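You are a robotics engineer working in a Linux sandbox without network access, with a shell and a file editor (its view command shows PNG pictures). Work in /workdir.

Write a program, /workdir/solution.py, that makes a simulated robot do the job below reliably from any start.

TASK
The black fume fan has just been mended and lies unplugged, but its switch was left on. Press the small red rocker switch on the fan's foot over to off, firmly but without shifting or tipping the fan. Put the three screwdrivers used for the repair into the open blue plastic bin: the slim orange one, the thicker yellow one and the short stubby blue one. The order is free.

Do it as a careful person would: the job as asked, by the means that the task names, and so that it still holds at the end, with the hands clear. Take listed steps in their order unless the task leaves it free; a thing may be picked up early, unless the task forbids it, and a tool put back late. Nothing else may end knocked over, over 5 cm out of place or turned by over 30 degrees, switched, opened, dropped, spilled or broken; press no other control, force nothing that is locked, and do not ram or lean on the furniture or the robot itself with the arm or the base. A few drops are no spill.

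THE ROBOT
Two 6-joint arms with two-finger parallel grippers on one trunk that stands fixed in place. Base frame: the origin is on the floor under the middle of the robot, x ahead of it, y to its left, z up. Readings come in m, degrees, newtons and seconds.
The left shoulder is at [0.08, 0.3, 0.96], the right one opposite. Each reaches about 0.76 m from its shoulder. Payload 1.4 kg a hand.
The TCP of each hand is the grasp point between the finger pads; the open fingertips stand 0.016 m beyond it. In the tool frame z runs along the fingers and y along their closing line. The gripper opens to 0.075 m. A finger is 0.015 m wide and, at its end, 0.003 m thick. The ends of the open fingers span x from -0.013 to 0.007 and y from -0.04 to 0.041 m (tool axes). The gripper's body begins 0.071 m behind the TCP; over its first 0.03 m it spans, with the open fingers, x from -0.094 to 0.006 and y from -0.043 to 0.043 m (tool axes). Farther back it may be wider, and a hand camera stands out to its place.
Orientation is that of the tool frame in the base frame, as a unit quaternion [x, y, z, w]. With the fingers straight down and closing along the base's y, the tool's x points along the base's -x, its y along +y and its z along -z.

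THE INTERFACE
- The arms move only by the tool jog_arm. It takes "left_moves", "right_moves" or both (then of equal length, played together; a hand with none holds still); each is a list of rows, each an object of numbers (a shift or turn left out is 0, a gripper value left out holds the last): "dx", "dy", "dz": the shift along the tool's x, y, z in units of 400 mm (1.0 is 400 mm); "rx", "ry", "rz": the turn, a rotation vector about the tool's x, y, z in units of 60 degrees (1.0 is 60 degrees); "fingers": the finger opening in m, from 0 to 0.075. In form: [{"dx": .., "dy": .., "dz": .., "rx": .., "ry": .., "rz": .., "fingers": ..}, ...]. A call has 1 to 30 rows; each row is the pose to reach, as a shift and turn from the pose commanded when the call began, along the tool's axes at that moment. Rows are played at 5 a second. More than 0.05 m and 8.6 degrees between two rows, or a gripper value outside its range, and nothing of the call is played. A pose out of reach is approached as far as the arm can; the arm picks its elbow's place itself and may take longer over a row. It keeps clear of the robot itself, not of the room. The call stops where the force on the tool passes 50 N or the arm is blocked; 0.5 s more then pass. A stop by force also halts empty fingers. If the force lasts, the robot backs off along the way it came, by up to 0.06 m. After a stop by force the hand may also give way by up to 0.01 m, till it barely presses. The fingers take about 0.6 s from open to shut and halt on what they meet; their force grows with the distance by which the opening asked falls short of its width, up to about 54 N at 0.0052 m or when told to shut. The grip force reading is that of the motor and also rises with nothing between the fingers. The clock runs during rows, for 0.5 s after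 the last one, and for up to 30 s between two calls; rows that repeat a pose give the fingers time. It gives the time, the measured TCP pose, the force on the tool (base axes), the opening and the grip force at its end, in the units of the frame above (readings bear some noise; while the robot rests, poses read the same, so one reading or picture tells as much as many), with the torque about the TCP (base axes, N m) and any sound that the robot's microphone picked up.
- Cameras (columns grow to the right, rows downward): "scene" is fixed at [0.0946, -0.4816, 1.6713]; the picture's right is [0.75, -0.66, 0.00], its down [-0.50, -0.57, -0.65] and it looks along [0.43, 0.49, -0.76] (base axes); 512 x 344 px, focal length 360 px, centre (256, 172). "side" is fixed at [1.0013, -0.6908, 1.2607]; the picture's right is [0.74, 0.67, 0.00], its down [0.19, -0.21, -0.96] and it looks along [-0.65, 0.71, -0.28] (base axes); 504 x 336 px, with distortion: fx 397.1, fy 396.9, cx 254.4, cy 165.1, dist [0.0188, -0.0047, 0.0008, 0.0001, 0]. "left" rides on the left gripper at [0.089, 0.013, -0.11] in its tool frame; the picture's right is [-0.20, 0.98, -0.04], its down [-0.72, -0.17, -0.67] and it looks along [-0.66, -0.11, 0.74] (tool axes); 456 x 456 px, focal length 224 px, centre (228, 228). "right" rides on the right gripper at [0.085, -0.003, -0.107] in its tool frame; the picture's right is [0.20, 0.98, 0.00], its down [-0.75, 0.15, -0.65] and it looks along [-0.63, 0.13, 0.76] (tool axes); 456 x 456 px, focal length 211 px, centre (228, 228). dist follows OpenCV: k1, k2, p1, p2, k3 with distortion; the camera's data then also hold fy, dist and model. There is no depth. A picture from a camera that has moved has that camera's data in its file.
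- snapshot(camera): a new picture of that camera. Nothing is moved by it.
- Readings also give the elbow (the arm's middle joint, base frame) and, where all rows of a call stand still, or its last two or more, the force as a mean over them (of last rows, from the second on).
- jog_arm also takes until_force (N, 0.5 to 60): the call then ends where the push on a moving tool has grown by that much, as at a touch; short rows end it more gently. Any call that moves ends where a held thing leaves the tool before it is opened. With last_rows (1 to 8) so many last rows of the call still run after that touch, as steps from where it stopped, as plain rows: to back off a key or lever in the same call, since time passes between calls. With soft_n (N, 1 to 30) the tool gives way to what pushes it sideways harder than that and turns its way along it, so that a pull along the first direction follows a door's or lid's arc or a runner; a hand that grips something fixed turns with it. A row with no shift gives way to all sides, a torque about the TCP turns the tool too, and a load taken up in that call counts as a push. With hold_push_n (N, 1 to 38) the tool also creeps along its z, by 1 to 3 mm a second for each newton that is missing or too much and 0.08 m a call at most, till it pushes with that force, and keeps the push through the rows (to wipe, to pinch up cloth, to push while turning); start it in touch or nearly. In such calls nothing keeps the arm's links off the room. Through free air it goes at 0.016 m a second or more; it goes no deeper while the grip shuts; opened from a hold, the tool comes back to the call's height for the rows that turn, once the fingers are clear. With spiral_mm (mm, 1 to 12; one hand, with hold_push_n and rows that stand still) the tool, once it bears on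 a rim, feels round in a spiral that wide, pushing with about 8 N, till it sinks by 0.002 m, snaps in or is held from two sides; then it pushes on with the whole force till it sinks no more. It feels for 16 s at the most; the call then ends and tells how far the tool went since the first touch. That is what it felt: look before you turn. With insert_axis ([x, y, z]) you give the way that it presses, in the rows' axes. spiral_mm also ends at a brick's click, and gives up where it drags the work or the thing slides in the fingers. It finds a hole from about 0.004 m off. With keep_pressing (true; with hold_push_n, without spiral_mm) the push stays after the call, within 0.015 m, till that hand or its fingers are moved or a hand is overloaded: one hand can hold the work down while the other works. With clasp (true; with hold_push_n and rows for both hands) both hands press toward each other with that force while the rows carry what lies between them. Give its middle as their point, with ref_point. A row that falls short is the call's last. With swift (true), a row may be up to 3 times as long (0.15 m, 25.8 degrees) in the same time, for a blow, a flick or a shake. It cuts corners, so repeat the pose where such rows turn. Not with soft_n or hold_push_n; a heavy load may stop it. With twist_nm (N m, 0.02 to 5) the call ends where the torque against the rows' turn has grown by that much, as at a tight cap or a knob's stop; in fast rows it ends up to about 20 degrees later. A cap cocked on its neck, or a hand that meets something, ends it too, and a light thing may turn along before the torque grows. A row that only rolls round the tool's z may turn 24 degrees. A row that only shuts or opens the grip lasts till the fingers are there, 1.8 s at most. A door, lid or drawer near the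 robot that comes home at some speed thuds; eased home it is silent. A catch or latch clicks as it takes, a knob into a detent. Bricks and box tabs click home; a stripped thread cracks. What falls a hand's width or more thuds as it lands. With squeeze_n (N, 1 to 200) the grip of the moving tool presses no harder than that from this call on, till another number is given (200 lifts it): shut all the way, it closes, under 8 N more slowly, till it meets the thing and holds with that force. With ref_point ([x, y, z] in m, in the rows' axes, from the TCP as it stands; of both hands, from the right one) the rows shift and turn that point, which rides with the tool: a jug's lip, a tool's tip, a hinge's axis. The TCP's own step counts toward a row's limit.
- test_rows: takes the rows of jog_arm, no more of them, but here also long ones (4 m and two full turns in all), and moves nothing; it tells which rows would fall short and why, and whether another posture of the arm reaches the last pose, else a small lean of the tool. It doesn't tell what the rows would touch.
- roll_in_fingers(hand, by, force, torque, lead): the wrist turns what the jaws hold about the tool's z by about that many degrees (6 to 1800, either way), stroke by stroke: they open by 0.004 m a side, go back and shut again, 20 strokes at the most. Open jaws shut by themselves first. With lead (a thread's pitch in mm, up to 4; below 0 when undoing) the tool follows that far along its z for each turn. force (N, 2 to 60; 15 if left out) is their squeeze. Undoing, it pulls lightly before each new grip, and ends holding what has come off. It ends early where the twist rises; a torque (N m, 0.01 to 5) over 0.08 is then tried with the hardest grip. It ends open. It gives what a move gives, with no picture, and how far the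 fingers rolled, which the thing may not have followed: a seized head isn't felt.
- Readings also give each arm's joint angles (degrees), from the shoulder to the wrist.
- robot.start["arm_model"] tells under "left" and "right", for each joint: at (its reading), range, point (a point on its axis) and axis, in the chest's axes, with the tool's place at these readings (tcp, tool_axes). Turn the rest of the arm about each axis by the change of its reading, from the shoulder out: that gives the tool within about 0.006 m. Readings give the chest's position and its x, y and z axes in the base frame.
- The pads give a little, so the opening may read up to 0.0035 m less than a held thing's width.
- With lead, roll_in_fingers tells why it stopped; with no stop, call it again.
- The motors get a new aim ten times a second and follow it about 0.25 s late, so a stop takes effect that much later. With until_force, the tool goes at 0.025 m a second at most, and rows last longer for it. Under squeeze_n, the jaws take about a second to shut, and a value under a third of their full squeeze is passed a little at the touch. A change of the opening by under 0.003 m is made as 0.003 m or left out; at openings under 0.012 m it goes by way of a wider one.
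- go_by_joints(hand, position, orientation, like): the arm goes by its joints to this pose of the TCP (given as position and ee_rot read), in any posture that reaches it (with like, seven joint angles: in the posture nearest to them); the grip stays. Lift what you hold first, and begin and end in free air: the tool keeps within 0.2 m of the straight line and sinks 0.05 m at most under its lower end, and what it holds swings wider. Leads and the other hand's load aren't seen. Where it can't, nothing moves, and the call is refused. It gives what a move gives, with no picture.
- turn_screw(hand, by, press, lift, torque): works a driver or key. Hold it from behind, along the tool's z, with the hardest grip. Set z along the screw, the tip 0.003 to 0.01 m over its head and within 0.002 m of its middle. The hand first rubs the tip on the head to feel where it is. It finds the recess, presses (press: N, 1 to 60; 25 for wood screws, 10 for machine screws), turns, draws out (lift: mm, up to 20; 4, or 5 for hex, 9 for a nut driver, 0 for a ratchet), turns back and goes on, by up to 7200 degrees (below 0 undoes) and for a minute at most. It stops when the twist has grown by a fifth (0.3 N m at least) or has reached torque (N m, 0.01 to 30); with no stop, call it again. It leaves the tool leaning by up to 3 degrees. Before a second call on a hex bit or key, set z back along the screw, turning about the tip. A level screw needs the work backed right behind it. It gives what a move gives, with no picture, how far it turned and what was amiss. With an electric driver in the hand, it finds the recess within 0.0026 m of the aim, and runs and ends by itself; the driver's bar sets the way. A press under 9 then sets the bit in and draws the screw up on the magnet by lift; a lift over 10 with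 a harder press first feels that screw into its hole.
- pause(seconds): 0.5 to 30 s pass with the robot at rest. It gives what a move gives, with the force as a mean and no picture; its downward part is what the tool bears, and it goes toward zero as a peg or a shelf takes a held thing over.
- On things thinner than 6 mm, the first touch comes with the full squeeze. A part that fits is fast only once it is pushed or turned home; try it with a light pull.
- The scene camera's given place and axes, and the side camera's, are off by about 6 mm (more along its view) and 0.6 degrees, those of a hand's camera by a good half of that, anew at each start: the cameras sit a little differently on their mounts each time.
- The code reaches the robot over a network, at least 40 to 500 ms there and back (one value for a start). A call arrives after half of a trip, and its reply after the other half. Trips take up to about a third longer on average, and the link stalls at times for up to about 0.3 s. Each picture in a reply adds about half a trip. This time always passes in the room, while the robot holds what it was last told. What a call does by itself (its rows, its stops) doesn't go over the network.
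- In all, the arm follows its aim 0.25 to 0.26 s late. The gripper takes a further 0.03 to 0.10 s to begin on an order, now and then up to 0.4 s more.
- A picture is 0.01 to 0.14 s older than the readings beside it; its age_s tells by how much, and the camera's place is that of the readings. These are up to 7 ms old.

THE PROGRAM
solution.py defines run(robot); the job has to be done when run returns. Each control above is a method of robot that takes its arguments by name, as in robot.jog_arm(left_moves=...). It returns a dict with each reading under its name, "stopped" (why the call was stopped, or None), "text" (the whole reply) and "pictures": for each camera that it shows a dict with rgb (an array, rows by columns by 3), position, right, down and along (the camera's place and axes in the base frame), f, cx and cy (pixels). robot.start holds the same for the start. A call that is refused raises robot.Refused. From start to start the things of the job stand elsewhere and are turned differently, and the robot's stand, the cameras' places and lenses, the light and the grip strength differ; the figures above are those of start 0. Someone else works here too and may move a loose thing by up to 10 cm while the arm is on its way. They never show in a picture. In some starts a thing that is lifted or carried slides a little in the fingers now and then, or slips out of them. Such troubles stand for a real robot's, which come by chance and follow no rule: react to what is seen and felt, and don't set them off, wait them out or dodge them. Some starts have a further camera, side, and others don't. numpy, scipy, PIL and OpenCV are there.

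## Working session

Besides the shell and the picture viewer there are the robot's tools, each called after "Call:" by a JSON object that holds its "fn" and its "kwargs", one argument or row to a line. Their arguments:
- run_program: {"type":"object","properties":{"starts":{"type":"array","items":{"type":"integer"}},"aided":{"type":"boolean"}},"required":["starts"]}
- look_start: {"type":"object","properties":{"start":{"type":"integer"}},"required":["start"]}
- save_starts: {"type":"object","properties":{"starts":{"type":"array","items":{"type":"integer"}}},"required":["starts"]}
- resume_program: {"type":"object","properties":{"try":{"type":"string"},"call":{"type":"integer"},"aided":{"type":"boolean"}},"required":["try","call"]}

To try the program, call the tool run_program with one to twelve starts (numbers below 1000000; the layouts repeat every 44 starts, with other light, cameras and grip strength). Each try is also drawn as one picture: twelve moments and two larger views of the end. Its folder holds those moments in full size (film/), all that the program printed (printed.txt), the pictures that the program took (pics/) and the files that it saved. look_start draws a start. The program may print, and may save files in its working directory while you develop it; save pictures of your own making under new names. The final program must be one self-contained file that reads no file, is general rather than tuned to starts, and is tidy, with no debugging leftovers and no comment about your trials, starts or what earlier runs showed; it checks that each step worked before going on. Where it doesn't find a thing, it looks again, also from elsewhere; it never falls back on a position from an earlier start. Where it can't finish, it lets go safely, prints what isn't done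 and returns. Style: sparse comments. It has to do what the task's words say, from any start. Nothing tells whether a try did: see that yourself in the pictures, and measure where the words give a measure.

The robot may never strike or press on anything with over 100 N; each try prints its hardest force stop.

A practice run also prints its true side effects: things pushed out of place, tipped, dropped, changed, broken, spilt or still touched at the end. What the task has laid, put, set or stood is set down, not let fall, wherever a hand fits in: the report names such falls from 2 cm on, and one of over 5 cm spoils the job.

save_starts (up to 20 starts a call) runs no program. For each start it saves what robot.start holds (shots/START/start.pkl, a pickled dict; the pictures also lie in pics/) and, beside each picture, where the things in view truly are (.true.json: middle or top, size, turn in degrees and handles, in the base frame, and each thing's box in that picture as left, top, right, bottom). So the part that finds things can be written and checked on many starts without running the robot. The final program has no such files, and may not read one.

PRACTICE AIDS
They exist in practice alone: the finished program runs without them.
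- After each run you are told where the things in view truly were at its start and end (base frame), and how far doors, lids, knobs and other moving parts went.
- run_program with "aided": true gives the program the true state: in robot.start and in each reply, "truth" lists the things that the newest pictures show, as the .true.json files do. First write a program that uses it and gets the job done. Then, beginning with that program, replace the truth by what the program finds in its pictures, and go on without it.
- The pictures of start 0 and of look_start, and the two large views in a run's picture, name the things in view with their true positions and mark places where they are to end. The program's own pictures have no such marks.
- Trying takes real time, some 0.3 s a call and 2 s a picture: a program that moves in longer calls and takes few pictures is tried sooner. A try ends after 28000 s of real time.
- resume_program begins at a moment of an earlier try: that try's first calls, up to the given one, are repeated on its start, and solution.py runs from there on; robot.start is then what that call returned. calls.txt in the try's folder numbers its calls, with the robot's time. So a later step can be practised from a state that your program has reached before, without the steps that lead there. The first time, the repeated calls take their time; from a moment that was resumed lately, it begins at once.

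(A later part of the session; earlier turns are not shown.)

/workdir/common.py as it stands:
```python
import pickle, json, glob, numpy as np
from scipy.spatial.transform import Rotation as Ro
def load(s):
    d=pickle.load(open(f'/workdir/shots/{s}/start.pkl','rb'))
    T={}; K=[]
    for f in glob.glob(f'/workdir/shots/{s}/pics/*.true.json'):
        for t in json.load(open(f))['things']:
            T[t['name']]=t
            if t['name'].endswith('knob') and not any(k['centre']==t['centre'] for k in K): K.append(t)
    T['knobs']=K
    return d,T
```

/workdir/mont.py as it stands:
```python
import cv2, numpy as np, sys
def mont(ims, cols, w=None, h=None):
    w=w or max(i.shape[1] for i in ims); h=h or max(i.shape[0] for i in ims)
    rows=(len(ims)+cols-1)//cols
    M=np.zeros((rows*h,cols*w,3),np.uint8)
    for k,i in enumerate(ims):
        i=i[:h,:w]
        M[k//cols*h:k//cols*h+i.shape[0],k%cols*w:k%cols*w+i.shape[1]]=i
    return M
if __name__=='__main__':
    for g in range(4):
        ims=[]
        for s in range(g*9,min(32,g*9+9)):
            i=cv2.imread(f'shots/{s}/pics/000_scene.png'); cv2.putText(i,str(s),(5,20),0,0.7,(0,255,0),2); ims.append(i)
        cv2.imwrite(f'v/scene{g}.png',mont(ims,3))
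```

```bash
cd /workdir; ls runs/003_start7 runs/003_start7/pics | head -60; grep -v -E "^(right_|chest|left_(tor|grip|elb))" runs/003_start7/printed.txt | cut -c1-900 | head -70; head -c 1500 runs/003_start7/calls.txt
```

```text
runs/003_start7:
calls.txt
film
film.png
log.pkl
pics
printed.txt
solution.py

runs/003_start7/pics:
000_left.json
000_left.png
000_right.json
000_right.png
000_scene.json
000_scene.png
000_side.json
000_side.png
003_scene.json
003_scene.png
004_left.json
004_left.png
005_right.json
005_right.png
012_left.json
012_left.png
020_left.json
020_left.png
027_left.json
027_left.png
035_left.json
035_left.png
clock: 2.1
left_position: [0.3683, 0.2977, 1.0599]
left_ee_rot: [0.001, 0.997, -0.002, 0.076]
left_ft_force: [4.1, 0.5, 1.3]
left_joint angles: [0.3, 12.9, 0.0, 70.7, 87.7, 89.8, 0.2]
left hand out of reach, approached as far as the arm can: row 7 (row 7: joint 4 at its end (1 is at the shoulder); short by 0.016 m and 0.0 degrees)
right hand out of reach, approached as far as the arm can: row 7 (row 7: joint 4 at its end (1 is at the shoulder); short by 0.018 m and 1.0 degrees)
left joints allow a turn about the tool's z of: [120.0, -120.0]
right joints allow a turn about the tool's z of: [120.0, -120.0]
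{'stopped': None, 'clock': 2.1, 'left_position': [0.3683, 0.2977, 1.0599], 'left_ee_rot': [0.001, 0.997, -0.002, 0.076], 'left_ft_force': [4.1, 0.5, 1.3], 'left_torque': [0.0, -0.01, -0.05], 'left_grip_width': 0.0752, 'left_gripper_force': 0.0, 'left_joint angles': [0.3, 12.9, 0.0, 70.7, 87.7, 89.8, 0.2], 'left_elbow': [0.1391, 0.3, 1.217], 'left hand out of reach, approached as far as the arm can': 'row 7 (row 7: joint 4 at its end (1 is at the shoulder); short by 0.016 m and 0.0 degrees)', 'right_position': [0.3678, -0.3034, 1.0587], 'right_ee_rot': [0.002, 0.997, -0.001, 0.077], 'right_ft_force': [1.0, 0.1, -2.4], 'right_torque': [-0.04, -0.06, -0.01], 'right_grip_width': 0.0752, 'right_gripper_force': 0.1, 'right_joint angles': [-0.5, 12.5, 0.0, 71.6, 87.2, 90.1, -0.4], 'right_elbow': [0.1371, -0.301, 1.2178], 'right hand out of reach, approached as far as the arm can': 'row 7 (row 7
clock: 3.1
left_position: [0.3701, 0.294, 1.0651]
left_ee_rot: [0.012, 0.996, -0.003, 0.085]
left_ft_force: [0.7, 0.9, -4.5]
left_joint angles: [1.0, 12.6, 0.0, 69.8, 87.8, 89.7, -0.4]
left hand out of reach, approached as far as the arm can: row 1 (row 1: joint 4 at its end (1 is at the shoulder); short by 0.021 m and 4.0 degrees)
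right hand out of reach, approached as far as the arm can: row 1 (row 1: joint 4 at its end (1 is at the shoulder); short by 0.02 m and 3.0 degrees)
left joints allow a turn about the tool's z of: [120.0, -120.0]
right joints allow a turn about the tool's z of: [120.0, -120.0]
taken ['stopped', 'text', 'taken', 'truth', 'pictures']
taken ['stopped', 'text', 'taken', 'truth', 'pictures']
taken ['stopped', 'text', 'taken', 'truth', 'pictures']
{'stopped': None, 'text': 'left hand would fall short: row 1, 2, 3, 4, 5, 6, 7, 8, 9, 10, 11, 12, 13, 14 (row 1: joint 4 at its end (1 is at the shoulder); short by 0.024 m and 1.0 degrees; no clear posture reaches the last pose from here)', 'left hand would fall short': 'row 1, 2, 3, 4, 5, 6, 7, 8, 9, 10, 11, 12, 13, 14 (row 1: joint 4 at its end (1 is at the shoulder); short by 0.024 m and 1.0 degrees; no clear posture reaches the last pose from here)', 'truth': [{'name': 'fume fan switch', 'centre': [0.52, 0.135, 0.78], 'handles': [[0.513, 0.135, 0.782], [0.526, 0.134, 0.784]], 'moves': 'turns', 'axis': [-0.03, -1.0, 0.0], 'pivot': [0.521, 0.135, 0.778], 'now': 12.0, 'shut_open': [-12.0, 12.0]}, {'name': 'fume fan', 'centre': [0.557, 0.179, 0.828], 'size': [0.147, 0.094, 0.15], 'yaw': -92.0, 'tilt': 0, 'foot_top_z': [0.754, 0.903]}, {'name': 'flat screwdriver', 'centre': [0.616, 0.011
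0 above [0.513, 0.4671, 0.848] [-1.5, -1.4, 0.3] [-18.7, 71.7, 0.0, 21.4, 85.5, 89.3, -19.2]
clock: 11.6
left_position: [0.5087, 0.4661, 0.8367]
left_ee_rot: [0.002, 1.0, -0.004, -0.002]
left_ft_force: [7.9, 3.1, -2.0]
left_joint angles: [-18.7, 72.6, 0.0, 22.5, 85.3, 89.6, -19.0]
left joints allow a turn about the tool's z of: [100.0, 0.0]
stopped in row 2 (left hand): the force on the tool changed by as much as was asked; the commanded pose now lies on the row's line, as far along as the tool got
height 0.0827
[0.5088, 0.467, 0.8412]
30 above [0.5205, 0.4799, 0.8355] [-3.4, -1.6, 3.0] [-23.5, 38.7, 0.0, 88.4, 24.6, 78.3, -20.7]
clock: 22.6
left_position: [0.5203, 0.4797, 0.7655]
left_ee_rot: [0.002, 0.966, -0.003, 0.259]
left_ft_force: [-1.1, 0.1, -0.2]
left_joint angles: [-23.5, 46.5, 0.0, 92.3, 13.4, 78.3, -20.7]
left joints allow a turn about the tool's z of: [100.0, -140.0]
stopped in row 17 (left hand): the force on the tool changed by as much as was asked; the commanded pose now lies on the row's line, as far along as the tool got
height 0.011499999999999955
[0.5201, 0.4791, 1.0079]
50 above [0.6198, 0.479, 0.8329] [0.6, 1.4, 2.5] [-21.2, 47.5, 0.0, 83.4, 1.0, 73.9, -14.1]
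clock: 33.7
left_position: [0.6171, 0.4784, 0.7783]
left_ee_rot: [-0.001, 0.909, -0.003, 0.416]
left_ft_force: [1.8, 0.0, -1.3]
left_joint angles: [-21.3, 53.8, 0.0, 85.1, -6.1, 73.8, -14.1]
left joints allow a turn about the tool's z of: [100.0, -130.0]
stopped in row 12 (left hand): the force on the tool changed by as much as was asked; the commanded pose now lies on the row's line, as far along as the tool got
height 0.02429999999999999
[0.6202, 0.4799, 1.0022]
60 above [0.6195, 0.4789, 0.8316] [0.8, -0.9, 2.3] [-22.3, 45.7, 0.0, 95.2, -19.0, 70.6, -11.6]
clock: 42.6
left_position: [0.6176, 0.4792, 0.8228]
left_ee_rot: [-0.001, 0.869, -0.003, 0.495]
left_ft_force: [1.6, -1.1, -0.5]
left_joint angles: [-22.4, 46.7, 0.0, 95.2, -19.2, 70.6, -11.6]
left joints allow a turn about the tool's z of: [100.0, -130.0]
stopped in row 3 (left hand): the force on the tool changed by as much as was asked; the commanded pose now lies on the row's line, as far along as the tool got
height 0.06879999999999997
[0.6192, 0.48, 0.9979]
1 2.1 s jog_arm
2 3.1 s jog_arm
3 3.5 s snapshot
4 4.0 s snapshot
5 4.5 s snapshot
6 5.0 s test_rows
7 6.3 s jog_arm
8 9.3 s jog_arm
9 10.4 s jog_arm
10 11.6 s jog_arm
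11 11.9 s snapshot
12 13.1 s jog_arm
13 15.2 s jog_arm
14 17.2 s jog_arm
15 18.3 s jog_arm
16 22.6 s jog_arm
17 22.9 s snapshot
18 25.6 s jog_arm
19 27.4 s jog_arm
20 29.4 s jog_arm
21 30.5 s jog_arm
22 33.7 s jog_arm
23 34.1 s snapshot
24 36.8 s jog_arm
25 38.0 s jog_arm
26 40.1 s jog_arm
27 41.1 s jog_arm
28 42.6 s jog_arm
29 42.9 s snapshot
30 45.4 s jog_arm
```

View /workdir/runs/003_start7/film.png

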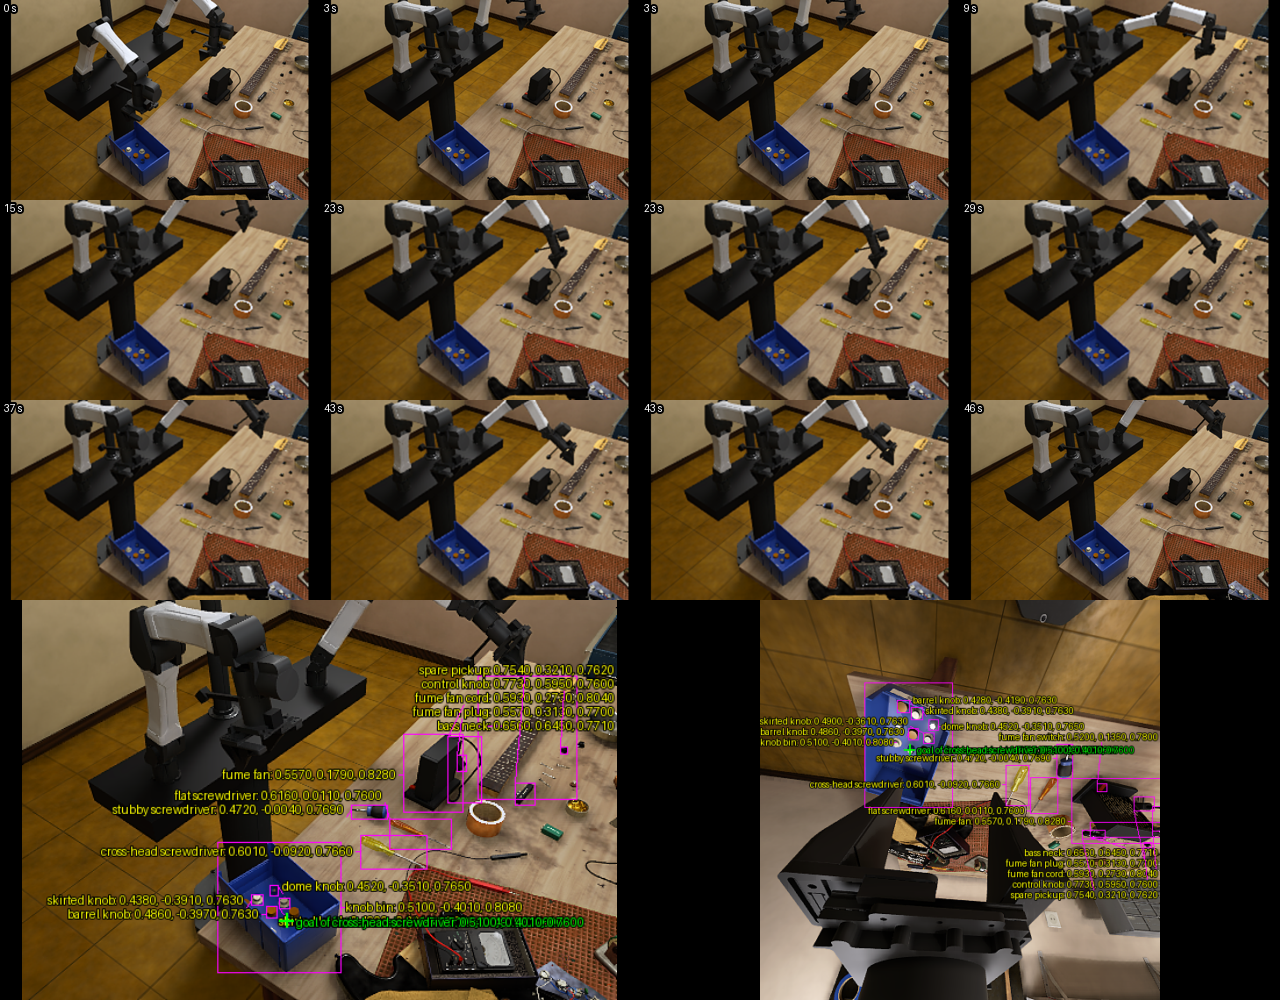

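```bash
cd /workdir; cat > kin.py <<'E'
import numpy as np
from scipy.spatial.transform import Rotation as Rot

rad = np.radians
UP = np.array([0.0, 0.0, 1.0])


def unit(v):
    v = np.asarray(v, float)
    return v / np.maximum(np.linalg.norm(v, axis=-1, keepdims=True), 1e-12)


def wrap(a):
    return (a + np.pi) % (2 * np.pi) - np.pi


def turn(axis, angle):
    angle = np.asarray(angle, float)
    i, j = (axis + 1) % 3, (axis + 2) % 3
    R = np.zeros(angle.shape + (3, 3))
    R[..., axis, axis] = 1
    R[..., i, i] = R[..., j, j] = np.cos(angle)
    R[..., j, i] = np.sin(angle)
    R[..., i, j] = -np.sin(angle)
    return R


def tool_frame(heading, pitch=0.0, lean=0.0):
    """Fingers down with the camera behind them, then pitched forward and leant sideways."""
    return turn(2, heading) @ turn(0, lean) @ turn(1, np.pi - np.asarray(pitch))


class Kinematics:
    """Closed-form model of one arm. Joints: heading, shoulder, elbow, wrist pitch, wrist lean, roll."""

    def __init__(self, model, chest):
        base, shoulder, _, elbow, wrist, lean, roll = np.array(model["point"]) + chest
        axes, at = np.array(model["axis"]), rad(model["at"])
        centre = roll + axes[6] * ((lean - roll) @ axes[6])
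        self.base = np.array([base[0], base[1], shoulder[2]])
        self.offset = np.hypot(*(shoulder - base)[:2])
        self.upper, self.fore = np.linalg.norm(elbow - shoulder), np.linalg.norm(wrist - elbow)
        self.neck = np.linalg.norm(centre - wrist)
        self.tool = np.array(model["tool_axes"]) @ (np.array(model["tcp"]) + chest - centre)
        self.straight = at[3] - np.arccos(unit(elbow - shoulder) @ unit(wrist - elbow))
        limits = np.array(model["range"], float)[[0, 1, 3, 4, 5, 6]]
        limits[0] = -100, 100
        limits[4] -= limits[4].mean()
        self.low, self.high = rad(limits).T

    def chain(self, q):
        """Elbow, wrist, TCP and tool axes."""
        q = np.asarray(q)
        out = np.stack([np.cos(q[..., 0]), np.sin(q[..., 0]), 0 * q[..., 0]], -1)

        def link(length, slope):
            return length * (out * np.sin(slope)[..., None] + UP * np.cos(slope)[..., None])

        slope = q[..., 1:4].sum(-1)
        elbow = self.base + self.offset * out + link(self.upper, q[..., 1])
        wrist = elbow + link(self.fore, q[..., 1] + q[..., 2] - self.straight)
        R = turn(2, q[..., 0]) @ turn(1, slope) @ turn(0, q[..., 4]) @ turn(2, q[..., 5])
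        return elbow, wrist, wrist + link(self.neck, slope) + R @ self.tool, R

    def pose(self, q):
        return self.chain(q)[2:]

    def solve(self, p, R, spare=0.003, margin=rad(3)):
        """Joint angles for TCP poses, and whether each pose is within reach."""
        w = p - R @ self.tool - self.base
        heading = np.arctan2(w[..., 1], w[..., 0])
        M = turn(2, -heading) @ R
        slope = np.arctan2(M[..., 0, 2], M[..., 2, 2]) % (2 * np.pi)
        r = np.hypot(w[..., 0], w[..., 1]) - self.offset - self.neck * np.sin(slope)
        z = w[..., 2] - self.neck * np.cos(slope)
        span = np.hypot(r, z)
        bend = np.arccos(np.clip((span ** 2 - self.upper ** 2 - self.fore ** 2) / (2 * self.upper * self.fore), -1, 1))
        shoulder = np.arctan2(r, z) - np.arctan2(self.fore * np.sin(bend), self.upper + self.fore * np.cos(bend))
        elbow = bend + self.straight
        q = np.stack([heading, shoulder, elbow, slope - shoulder - elbow, np.arcsin(np.clip(-M[..., 1, 2], -1, 1)),
                      np.arctan2(M[..., 1, 0], M[..., 1, 1])], -1)
        inside = ((q > self.low + margin) & (q < self.high - margin)).all(-1)
        return q, inside & (span < self.upper + self.fore - spare)
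E
python3 - <<'E'
from kin import *
import pickle
np.set_printoptions(precision=4,suppress=True,linewidth=200)
L=pickle.load(open('runs/003_start7/log.pkl','rb'))
st=L[0][1]
for h in ['left','right']:
    K=Kinematics(st['arm_model'][h],np.array(st['chest position'])); print(vars(K))
    for t,r in L[::5]:
        if h+'_position' in r:
            p=np.array(r[h+'_position']);R=Rot.from_quat(r[h+'_ee_rot']).as_matrix()
            q,ok=K.solve(p,R); print(np.degrees(q).round(1),ok,r[h+'_joint angles'],np.abs(K.pose(q)[0]-p).max().round(5))
for z in [1.0,1.05,1.1,1.15,1.2,1.25]:
    o=[]
    for x in np.arange(.25,.7,.05):
        th=np.arange(-20,90); q,ok=K.solve(np.array([x,-.3,z]),tool_frame(0,rad(th))); o.append(th[ok].min() if ok.any() else None)
    print(z,np.array(o))
E
```

```text
{'base': array([0.0601, 0.3   , 0.9599]), 'offset': np.float64(0.020000249998437525), 'upper': np.float64(0.26403499768023175), 'fore': np.float64(0.25223950919711213), 'neck': np.float64(0.07398116127338658), 'tool': array([ 0.044 , -0.    ,  0.1663]), 'straight': np.float64(0.2397400169488153), 'low': array([-1.7453, -1.5359,  0.0349, -1.5359, -1.5359, -2.0595]), 'high': array([1.7453, 2.0595, 3.0543, 1.5359, 1.5359, 2.0595])}
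[-0.1 26.6 92.8 61.   0.5  0.3] True [0.1, 26.6, 0.0, 92.8, 60.9, 89.5, -0.3] 0.0
[23.5 46.5 92.2 13.5 11.9 20.8] True [-23.5, 46.5, 0.0, 92.3, 13.4, 78.3, -20.7] 0.0
[21.2 47.5 83.4  1.  16.1 14. ] True [-21.2, 47.5, 0.0, 83.4, 1.0, 73.9, -14.1] 0.0
[ 22.2  44.1  95.  -18.6  19.3  11.6] True [-22.2, 44.2, 0.0, 94.9, -18.4, 70.7, -11.6] 0.0
{'base': array([ 0.0601, -0.3   ,  0.9599]), 'offset': np.float64(0.020000249998437525), 'upper': np.float64(0.2639934279485003), 'fore': np.float64(0.25222016176348794), 'neck': np.float64(0.07405356331029507), 'tool': array([ 0.044 , -0.    ,  0.1663]), 'straight': np.float64(0.24056273584630072), 'low': array([-1.7453, -1.5359,  0.0349, -1.5359, -1.5359, -2.0595]), 'high': array([1.7453, 2.0595, 3.0543, 1.5359, 1.5359, 2.0595])}
[-0.3 26.8 93.4 60.5  0.5 -0.2] True [-0.3, 26.8, 0.0, 93.4, 60.4, 90.4, -0.2] 0.0
[-0.3 12.6 70.1 87.5 -0.  -1.1] False [-0.3, 12.5, 0.0, 70.1, 87.4, 90.0, -1.0] 0.0
[-0.3 12.6 70.1 87.5 -0.  -1.1] False [-0.3, 12.5, 0.0, 70.1, 87.4, 90.0, -1.0] 0.0
[-0.3 12.6 70.1 87.5 -0.  -1.1] False [-0.3, 12.5, 0.0, 70.1, 87.4, 90.0, -1.0] 0.0
1.0 [-6 -5 -3  1  6 12 20 31 41]
1.05 [10  8  9 11 15 20 28 38 47]
1.1 [24 20 20 21 24 29 36 45 54]
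1.15 [35 32 30 31 33 38 45 53 62]
1.2 [46 42 40 41 43 48 55 62 70]
1.25 [55 52 50 51 53 59 65 71 79]
```

```bash
cd /workdir; cat > exp_head.py <<'E'
import pickle
D=np.radians
np.set_printoptions(precision=4,suppress=True,linewidth=200)
class B:
    def __init__(s,robot):
        s.r=robot; s.s=dict(robot.start); s.log=[('start',robot.start)]
        s.K={h:Kinematics(robot.start['arm_model'][h],np.array(robot.start['chest position'])) for h in('left','right')}
    def up(s,tag,r):
        s.s.update(r); s.log.append((tag,dict(s.s))); return r
    def pose(s,h):
        return np.array(s.s[h+'_position']),Rot.from_quat(s.s[h+'_ee_rot']).as_matrix()
    def rows(s,h,P,Rs,fingers=None):
        p0,R0=s.pose(h); out=[]
        for p,R in zip(P,Rs):
            o=dict(zip(('dx','dy','dz','rx','ry','rz'),map(float,np.r_[R0.T@(p-p0)/.4,Rot.from_matrix(R0.T@R).as_rotvec(degrees=True)/60])))
            if fingers is not None: o['fingers']=fingers
            out.append(o)
        return out
    def go(s,h,p,R,fingers=None,step=0.03,**kw):
        p0,R0=s.pose(h); p=np.array(p); w=Rot.from_matrix(R0.T@R).as_rotvec()
        n=min(30,max(1,int(np.ceil(max(np.linalg.norm(p-p0)/step,np.linalg.norm(w)/D(7))))))
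        a=np.arange(1,n+1)[:,None]/n
        return s.up('go',s.r.jog_arm(**{h+'_moves':s.rows(h,p0+a*(p-p0),R0@Rot.from_rotvec(a*w).as_matrix(),fingers)},**kw))
    def gj(s,h,p,R,fingers=None):
        K=s.K[h]; q0,_=K.solve(*s.pose(h)); q1,ok=K.solve(np.array(p),R)
        if not ok: print('unreachable',p); return None
        for n in range(2,31):
            P,Rs=K.pose(np.linspace(q0,q1,n+1))
            if np.linalg.norm(np.diff(P,axis=0),axis=1).max()<.035 and Rot.from_matrix(Rs[:-1].transpose(0,2,1)@Rs[1:]).magnitude().max()<D(7.5): break
        return s.up('go',s.r.jog_arm(**{h+'_moves':s.rows(h,P[1:],Rs[1:],fingers)}))
    def snap(s,c,tag=None):
        return s.up(tag or 'snap',s.r.snapshot(camera=c))
    def save(s):
        pickle.dump(s.log,open('log.pkl','wb'))
E
cat kin.py exp_head.py > solution.py; cat >> solution.py <<'E'
def run(robot):
    b=B(robot)
    try:
        T={t['name']:t for t in robot.start['truth']}
        zt=T['knob bin']['foot_top_z'][0]
        for h,s in(('left',1),('right',-1)):
            b.gj(h,[.30,s*.33,1.07],tool_frame(0,D(20)),fingers=0)
        b.snap('scene','park'); b.snap('side','park')
        for h,s in(('left',1),('right',-1)):
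            b.snap(h,'park')
            for x,y,z,hd,pt,ln in [(.40,.30,1.12,0,28,0),(.40,.18,1.12,-15,28,0),(.40,.05,1.12,-20,28,0),(.5,.05,1.10,-30,35,0),(.55,0,zt+.22,-30,40,0),(.45,0.1,max(zt+.2,1.0),-30,25,0),(.45,0.1,max(zt+.2,1.0),-110,0,25),(.45,0.1,max(zt+.2,1.0),50,0,-25),(.5,.3,max(zt+.2,1.0),0,30,0)]:
                if b.gj(h,[x,s*y,z],tool_frame(D(s*hd),D(pt),D(s*ln))): b.snap(h)
            b.gj(h,[.30,s*.33,1.07],tool_frame(0,D(20)))
            b.snap(h)
    finally:
        b.save()
E
```

```text
(no output)
```

Call:
{"fn": "run_program", "kwargs": {
  "starts": [0,3,4,8],
  "aided": true
}}

```text
start 0: the program ran to its end; ended at 48 s after 34 calls; force stops 0; side effects: none; picture: runs/004_start0/film.png
truly, at the start (base frame, m): fume fan switch middle [0.531, 0.237, 0.863], turned to 12.0 degrees (shut -12.0, open 12.0); fume fan middle [0.563, 0.287, 0.913], turned -85.0 degrees; flat screwdriver middle [0.611, 0.118, 0.843], turned 165.0 degrees; knob bin middle [0.584, -0.298, 0.893], turned 93.0 degrees; stubby screwdriver middle [0.526, 0.014, 0.852], turned 33.0 degrees; cross-head screwdriver middle [0.668, -0.104, 0.851], turned 1.0 degrees; fan rotor middle [0.563, 0.287, 0.92], turned to 0.0 degrees (shut 0.0, open 360.0); fume fan cord middle [0.642, 0.27, 0.877]; fume fan plug middle [0.646, 0.32, 0.856], turned -89.0 degrees; dome knob middle [0.566, -0.301, 0.85], turned 62.0 degrees; skirted knob middle [0.565, -0.264, 0.846], turned 109.0 degrees; barrel knob middle [0.576, -0.331, 0.846], turned 15.0 degrees; barrel knob middle [0.607, -0.295, 0.846], turned -79.0 degrees; skirted knob middle [0.611, -0.331, 0.846], turned -126.0 degrees; dome knob middle [0.613, -0.263, 0.85], turned -32.0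 degrees; dome knob middle [0.649, -0.331, 0.85], turned 93.0 degrees
truly, at the end (base frame, m): fume fan switch middle [0.531, 0.237, 0.863], turned to 12.0 degrees (shut -12.0, open 12.0); fume fan middle [0.563, 0.287, 0.913], turned -85.0 degrees; flat screwdriver middle [0.611, 0.118, 0.843], turned 165.0 degrees; knob bin middle [0.584, -0.298, 0.893], turned 93.0 degrees; stubby screwdriver middle [0.526, 0.014, 0.852], turned 33.0 degrees; cross-head screwdriver middle [0.668, -0.104, 0.851], turned 1.0 degrees; fan rotor middle [0.563, 0.287, 0.92], turned to 0.0 degrees (shut 0.0, open 360.0); dome knob middle [0.566, -0.301, 0.85], turned 62.0 degrees; skirted knob middle [0.565, -0.264, 0.846], turned 109.0 degrees; barrel knob middle [0.576, -0.331, 0.846], turned 15.0 degrees; barrel knob middle [0.607, -0.295, 0.846], turned -79.0 degrees; skirted knob middle [0.611, -0.331, 0.846], turned -126.0 degrees; dome knob middle [0.613, -0.263, 0.85], turned -32.0 degrees; fume fan cord middle [0.642, 0.27, 0.877]; fume fan plug middle [0.646, 0.32, 0.856], turned -89.0 degrees; dome knob middle [0.649, -0.331, 0.85], turned 93.0 degrees
truly, parts that move: fume fan switch turns from -12 (shut) to 12 (open) degrees: 12 at the start, 12 to 12 on the way, 12 at the end; fan rotor turns from 0 (shut) to 360 (open) degrees: 0 at the start, 0 to 0 on the way, 0 at the end
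unreachable [0.4, 0.05, 1.12]
unreachable [0.5, 0.05, 1.1]
unreachable [0.55, 0, 1.056]
unreachable [0.4, -0.05, 1.12]
unreachable [0.5, -0.05, 1.1]
unreachable [0.55, 0, 1.056]

start 3: the program ran to its end; ended at 47 s after 38 calls; force stops 0; side effects: none; picture: runs/004_start3/film.png
truly, at the start (base frame, m): fume fan switch middle [0.564, 0.163, 0.824], turned to 12.0 degrees (shut -12.0, open 12.0); fume fan middle [0.606, 0.204, 0.87], turned -101.0 degrees; flat screwdriver middle [0.734, 0.055, 0.805], turned 58.0 degrees; knob bin middle [0.548, -0.244, 0.856], turned -179.0 degrees; stubby screwdriver middle [0.51, -0.003, 0.813], turned 112.0 degrees; cross-head screwdriver middle [0.673, -0.08, 0.812], turned 0.0 degrees; barrel knob middle [0.514, -0.174, 0.808], turned -85.0 degrees; skirted knob middle [0.543, -0.178, 0.809], turned -132.0 degrees; fan rotor middle [0.606, 0.204, 0.876], turned to 0.0 degrees (shut 0.0, open 360.0); dome knob middle [0.584, -0.183, 0.811], turned -179.0 degrees; fume fan cord middle [0.649, 0.298, 0.822]; fume fan plug middle [0.654, 0.336, 0.816], turned -88.0 degrees; roll of copper tape middle [0.766, 0.198, 0.823], turned -90.0 degrees; black test lead middle [0.779, -0.11, 0.831]; red test lead middle [0.81, -0.175, 0.841]
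truly, at the end (base frame, m): fume fan switch middle [0.564, 0.163, 0.824], turned to 12.0 degrees (shut -12.0, open 12.0); fume fan middle [0.606, 0.204, 0.87], turned -101.0 degrees; flat screwdriver middle [0.734, 0.055, 0.805], turned 58.0 degrees; knob bin middle [0.548, -0.244, 0.856], turned -179.0 degrees; stubby screwdriver middle [0.51, -0.003, 0.813], turned 112.0 degrees; cross-head screwdriver middle [0.673, -0.08, 0.812], turned 0.0 degrees; dome knob middle [0.55, -0.261, 0.811], turned 150.0 degrees; barrel knob middle [0.514, -0.174, 0.808], turned -85.0 degrees; barrel knob middle [0.546, -0.222, 0.808], turned 9.0 degrees; fan rotor middle [0.606, 0.204, 0.876], turned to 0.0 degrees (shut 0.0, open 360.0); skirted knob middle [0.543, -0.178, 0.809], turned -132.0 degrees; barrel knob middle [0.581, -0.253, 0.808], turned 103.0 degrees; skirted knob middle [0.582, -0.219, 0.809], turned -38.0 degrees; dome knob middle [0.584, -0.183, 0.811], turned -179.0 degrees; fume fan cord middle [0.649, 0.298, 0.822]; fume fan plug middle [0.654, 0.336, 0.816], turned -88.0 degrees
truly, parts that move: fume fan switch turns from -12 (shut) to 12 (open) degrees: 12 at the start, 12 to 12 on the way, 12 at the end; fan rotor turns from 0 (shut) to 360 (open) degrees: 0 at the start, 0 to 0 on the way, 0 at the end; range dial turns from 0 (shut) to 240 (open) degrees: 0 at the start, 0 to 0 on the way, 0 at the end
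unreachable [0.4, 0.05, 1.12]
unreachable [0.5, 0.05, 1.1]
unreachable [0.4, -0.05, 1.12]
unreachable [0.5, -0.05, 1.1]

start 4: the program ran to its end; ended at 46 s after 38 calls; force stops 0; side effects: none; picture: runs/004_start4/film.png
truly, at the start (base frame, m): fume fan switch middle [0.556, 0.147, 0.799], turned to 12.0 degrees (shut -12.0, open 12.0); fume fan middle [0.593, 0.195, 0.848], turned -92.0 degrees; flat screwdriver middle [0.452, 0.058, 0.779], turned 84.0 degrees; knob bin middle [0.47, -0.37, 0.829], turned -14.0 degrees; stubby screwdriver middle [0.619, 0.071, 0.787], turned -20.0 degrees; cross-head screwdriver middle [0.612, -0.1, 0.782], turned -2.0 degrees; barrel knob middle [0.44, -0.353, 0.782], turned -92.0 degrees; skirted knob middle [0.431, -0.385, 0.782], turned 127.0 degrees; dome knob middle [0.419, -0.42, 0.784], turned -14.0 degrees; dome knob middle [0.472, -0.352, 0.784], turned -45.0 degrees; barrel knob middle [0.465, -0.391, 0.782], turned 174.0 degrees; fan rotor middle [0.593, 0.195, 0.854], turned to -0.0 degrees (shut 0.0, open 360.0); skirted knob middle [0.457, -0.435, 0.782], turned 33.0 degrees; fume fan plug middle [0.615, 0.318, 0.793], turned -92.0 degrees; fume fan cord middle [0.643, 0.251, 0.817]; roll of copper tape middle [0.754, 0.142, 0.795], turned -75.0 degrees
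truly, at the end (base frame, m): fume fan switch middle [0.556, 0.147, 0.799], turned to 12.0 degrees (shut -12.0, open 12.0); fume fan middle [0.593, 0.195, 0.848], turned -92.0 degrees; flat screwdriver middle [0.452, 0.058, 0.779], turned 84.0 degrees; knob bin middle [0.47, -0.37, 0.829], turned -14.0 degrees; stubby screwdriver middle [0.619, 0.071, 0.787], turned -20.0 degrees; cross-head screwdriver middle [0.612, -0.1, 0.782], turned -2.0 degrees; barrel knob middle [0.44, -0.353, 0.782], turned -92.0 degrees; skirted knob middle [0.431, -0.385, 0.782], turned 127.0 degrees; dome knob middle [0.419, -0.42, 0.784], turned -14.0 degrees; dome knob middle [0.472, -0.352, 0.784], turned -45.0 degrees; barrel knob middle [0.465, -0.391, 0.782], turned 174.0 degrees; skirted knob middle [0.457, -0.435, 0.782], turned 33.0 degrees; dome knob middle [0.494, -0.406, 0.784], turned -139.0 degrees; skirted knob middle [0.507, -0.363, 0.782], turned 2.0 degrees; barrel knob middle [0.483, -0.447, 0.782], turned 80.0 degrees; fan rotor middle [0.593, 0.195, 0.854], turned to -0.0 degrees (shut 0.0, open 360.0)
truly, parts that move: fume fan switch turns from -12 (shut) to 12 (open) degrees: 12 at the start, 12 to 12 on the way, 12 at the end; fan rotor turns from 0 (shut) to 360 (open) degrees: -0 at the start, -0 to -0 on the way, -0 at the end
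unreachable [0.4, 0.05, 1.12]
unreachable [0.5, 0.05, 1.1]
unreachable [0.4, -0.05, 1.12]
unreachable [0.5, -0.05, 1.1]

start 8: the program ran to its end; ended at 51 s after 34 calls; force stops 0; side effects: none; picture: runs/004_start8/film.png
truly, at the start (base frame, m): fume fan middle [0.585, 0.215, 0.933], turned -87.0 degrees; flat screwdriver middle [0.652, 0.025, 0.868], turned 2.0 degrees; knob bin middle [0.54, -0.274, 0.922], turned 40.0 degrees; stubby screwdriver middle [0.431, 0.145, 0.878], turned -180.0 degrees; cross-head screwdriver middle [0.63, -0.092, 0.875], turned 3.0 degrees; fume fan plug middle [0.597, 0.342, 0.881], turned -87.0 degrees; barrel knob middle [0.509, -0.288, 0.871], turned -38.0 degrees; fan rotor middle [0.585, 0.215, 0.939], turned to 0.0 degrees (shut 0.0, open 360.0); dome knob middle [0.527, -0.262, 0.875], turned 9.0 degrees; fume fan cord middle [0.625, 0.279, 0.911]; barrel knob middle [0.556, -0.291, 0.871], turned -132.0 degrees; skirted knob middle [0.557, -0.239, 0.872], turned 56.0 degrees; dome knob middle [0.586, -0.276, 0.875], turned -85.0 degrees; skirted knob middle [0.588, -0.325, 0.872], turned 87.0 degrees; barrel knob middle [0.613, -0.31, 0.871], turned 134.0 degrees; roll of copper tape middle [0.715, 0.162, 0.887], turned -68.0 degrees
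truly, at the end (base frame, m): fume fan switch middle [0.554, 0.163, 0.886], turned to 12.0 degrees (shut -12.0, open 12.0); fume fan middle [0.585, 0.215, 0.933], turned -87.0 degrees; flat screwdriver middle [0.652, 0.025, 0.868], turned 2.0 degrees; knob bin middle [0.54, -0.274, 0.922], turned 40.0 degrees; stubby screwdriver middle [0.431, 0.145, 0.878], turned -180.0 degrees; cross-head screwdriver middle [0.63, -0.092, 0.875], turned 3.0 degrees; barrel knob middle [0.509, -0.288, 0.871], turned -38.0 degrees; dome knob middle [0.527, -0.262, 0.875], turned 9.0 degrees; barrel knob middle [0.556, -0.291, 0.871], turned -132.0 degrees; fan rotor middle [0.585, 0.215, 0.939], turned to 0.0 degrees (shut 0.0, open 360.0); skirted knob middle [0.557, -0.239, 0.872], turned 56.0 degrees; fume fan plug middle [0.597, 0.342, 0.881], turned -87.0 degrees; skirted knob middle [0.588, -0.325, 0.872], turned 87.0 degrees; dome knob middle [0.586, -0.276, 0.875], turned -85.0 degrees; fume fan cord middle [0.625, 0.279, 0.911]; barrel knob middle [0.613, -0.31, 0.871], turned 134.0 degrees
truly, parts that move: fan rotor turns from 0 (shut) to 360 (open) degrees: 0 at the start, 0 to 0 on the way, 0 at the end; fume fan switch turns from -12 (shut) to 12 (open) degrees: 12 at the start, 12 to 12 on the way, 12 at the end
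unreachable [0.4, 0.05, 1.12]
unreachable [0.5, 0.05, 1.1]
unreachable [0.55, 0, 1.081]
unreachable [0.4, -0.05, 1.12]
unreachable [0.5, -0.05, 1.1]
unreachable [0.55, 0, 1.081]
```

```bash
cd /workdir; cat >> common.py <<'E'
from scipy.optimize import least_squares
import itertools
def camR(p): return np.array([p['right'],p['down'],p['along']],float).T
def obb(t):
    c=np.array(list(itertools.product([-.5,.5],repeat=3)))*t['size']
    return c@Ro.from_euler('z',t['yaw'],degrees=True).as_matrix().T+t['centre']
def true_cam(p,truth):
    ts=[t for t in truth if 'box' in t and 'size' in t and t['name']!='bass neck']
    R0=camR(p); c0=np.array(p['position']); H,W=p['rgb'].shape[:2]
    def res(x):
        R=Ro.from_rotvec(x[3:]).as_matrix()@R0; o=[]
        for t in ts:
            X=(obb(t)-c0-x[:3])@R
            if X[:,2].min()<0.02: o.append(np.zeros(4)); continue
            uv=X[:,:2]/X[:,2:]*p['f']+[p['cx'],p['cy']]
            b=np.array(t['box'],float); ok=(b>0)&(b<[W,H,W,H])
            o.append((np.r_[uv.min(0),uv.max(0)]-b)*ok/(0.4+0.0007*p['f']/X[:,2].min()*(1+t['tilt']/2)))
        return np.r_[np.concatenate(o),x[:3]/.02,x[3:]/.1]
    r=least_squares(res,np.zeros(6),loss='soft_l1')
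    sd=np.sqrt(np.diag(np.linalg.inv(r.jac.T@r.jac)))
    return r.x,sd,np.abs(r.fun).mean(),len(ts)
E
python3 - <<'E'
from common import *
np.set_printoptions(precision=1,suppress=True,linewidth=200)
for s in [0,3,4]:
    L=pickle.load(open(f'runs/004_start{s}/log.pkl','rb'))
    for tag,r in L:
        if tag in('snap','park'):
            (h,p),=r['pictures'].items()
            x,sd,e,n=true_cam(p,r['truth'])
            o=''
            if h in('left','right'):
                tcp=np.array(r[h+'_position']); R=Ro.from_quat(r[h+'_ee_rot']).as_matrix()
                o=f"tcp {(x[:3]+np.cross(x[3:],tcp-p['position']))*1e3} rot_tool {np.degrees(R.T@x[3:])} q {np.array(r[h+'_joint angles']).round().astype(int)}"
            print(s,h[:5],x[:3]*1e3,np.degrees(x[3:]),'sd',(sd[:3].max()*1e3).round(1),round(e,1),n,o)
E
```

```text
Traceback (most recent call last):
  File "<stdin>", line 8, in <module>
  File "/workdir/common.py", line 30, in true_cam
    r=least_squares(res,np.zeros(6),loss='soft_l1')
    return func(*args, **kwargs)
    vector_fun = VectorFunction(
        fun_wrapped,
    ...<6 lines>...
        workers=workers
    )
    self._update_fun()
    ~~~~~~~~~~~~~~~~^^
    self.f = self.fun_wrapped(xp_copy(self.x))
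             ~~~~~~~~~~~~~~~~^^^^^^^^^^^^^^^^^
    return np.atleast_1d(self.fun(x))
                         ~~~~~~~~^^^
    return self.f(x, *self.args, **self.kwargs)
           ~~~~~~^^^^^^^^^^^^^^^^^^^^^^^^^^^^^^
  File "/workdir/common.py", line 29, in res
    return np.r_[np.concatenate(o),x[:3]/.02,x[3:]/.1]
                 ~~~~~~~~~~~~~~^^^
ValueError: need at least one array to concatenate
```

```bash
cd /workdir; python3 - <<'E'
from common import *
L=pickle.load(open(f'runs/004_start0/log.pkl','rb'))
for tag,r in L[:8]:
    print(tag,list(r['pictures']),[(t['name'][:6],'box' in t) for t in r['truth']][:8])
print(L[5][1]['truth'][:4])
E
ls runs/004_start0/pics | head -20; cat runs/004_start0/pics/00[5-6]*json
```

```text
start ['scene', 'right', 'left', 'side'] [('fume f', False), ('fume f', False), ('flat s', False), ('knob b', False), ('stubby', False), ('cross-', False), ('fan ro', False), ('fume f', False)]
go [] [('fume f', False), ('fume f', False), ('flat s', False), ('knob b', False), ('stubby', False), ('cross-', False), ('dome k', False), ('skirte', False)]
go [] [('fume f', False), ('fume f', False), ('flat s', False), ('knob b', False), ('stubby', False), ('cross-', False), ('fan ro', False), ('dome k', False)]
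park ['scene'] [('fume f', False), ('fume f', False), ('flat s', False), ('knob b', False), ('stubby', False), ('cross-', False), ('fan ro', False), ('dome k', False)]
park ['side'] [('fume f', False), ('fume f', False), ('flat s', False), ('knob b', False), ('stubby', False), ('cross-', False), ('fan ro', False), ('dome k', False)]
park ['left'] [('fume f', False), ('fume f', False), ('flat s', False), ('knob b', False), ('stubby', False), ('cross-', False), ('fan ro', False), ('dome k', False)]
go [] [('fume f', False), ('fume f', False), ('flat s', False), ('knob b', False), ('stubby', False), ('cross-', False), ('fan ro', False), ('fume f', False)]
snap ['left'] [('fume f', False), ('fume f', False), ('flat s', False), ('knob b', False), ('stubby', False), ('cross-', False), ('fan ro', False), ('fume f', False)]
[{'name': 'fume fan switch', 'centre': [0.531, 0.237, 0.863], 'handles': [[0.524, 0.236, 0.865], [0.537, 0.237, 0.868]], 'moves': 'turns', 'axis': [0.09, -1.0, 0.0], 'pivot': [0.532, 0.237, 0.861], 'now': 12.0, 'shut_open': [-12.0, 12.0]}, {'name': 'fume fan', 'centre': [0.563, 0.287, 0.913], 'size': [0.15, 0.097, 0.155], 'yaw': -85.0, 'tilt': 0, 'foot_top_z': [0.836, 0.99]}, {'name': 'flat screwdriver', 'centre': [0.611, 0.118, 0.843], 'size': [0.15, 0.02, 0.02], 'yaw': 165.0, 'tilt': 2, 'foot_top_z': [0.83, 0.856]}, {'name': 'knob bin', 'centre': [0.584, -0.298, 0.893], 'size': [0.139, 0.216, 0.115], 'yaw': 93.0, 'tilt': 0, 'foot_top_z': [0.836, 0.95], 'handles': [[0.689, -0.292, 0.895]]}]
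000_left.json
000_left.png
000_right.json
000_right.png
000_scene.json
000_scene.png
000_side.json
000_side.png
003_scene.json
003_scene.png
004_side.json
004_side.png
005_left.json
005_left.png
007_left.json
007_left.png
009_left.json
009_left.png
012_left.json
012_left.png
{"position": [0.1807, 0.3433, 1.1448], "right": [0.1717, 0.9797, 0.1035], "down": [0.4467, -0.1711, 0.8782], "along": [0.8781, -0.1045, -0.4669], "f": 223.7, "cx": 228.0, "cy": 228.0, "age_s": 0.023}
```

```bash
cd /workdir; python3 - <<'E'
from common import *
import cv2
from mont import mont
L=pickle.load(open(f'runs/004_start3/log.pkl','rb'))
ims=[list(r['pictures'].values())[0]['rgb'][::-1,::-1,::-1] for t,r in L if t in('snap','park') and list(r['pictures'])[0] in('left','right')]
print(len(ims))
cv2.imwrite('v/a.png',mont([ims[i] for i in(0,2,3,5,9,11,12,16)],4))
E
```

```text
18
```

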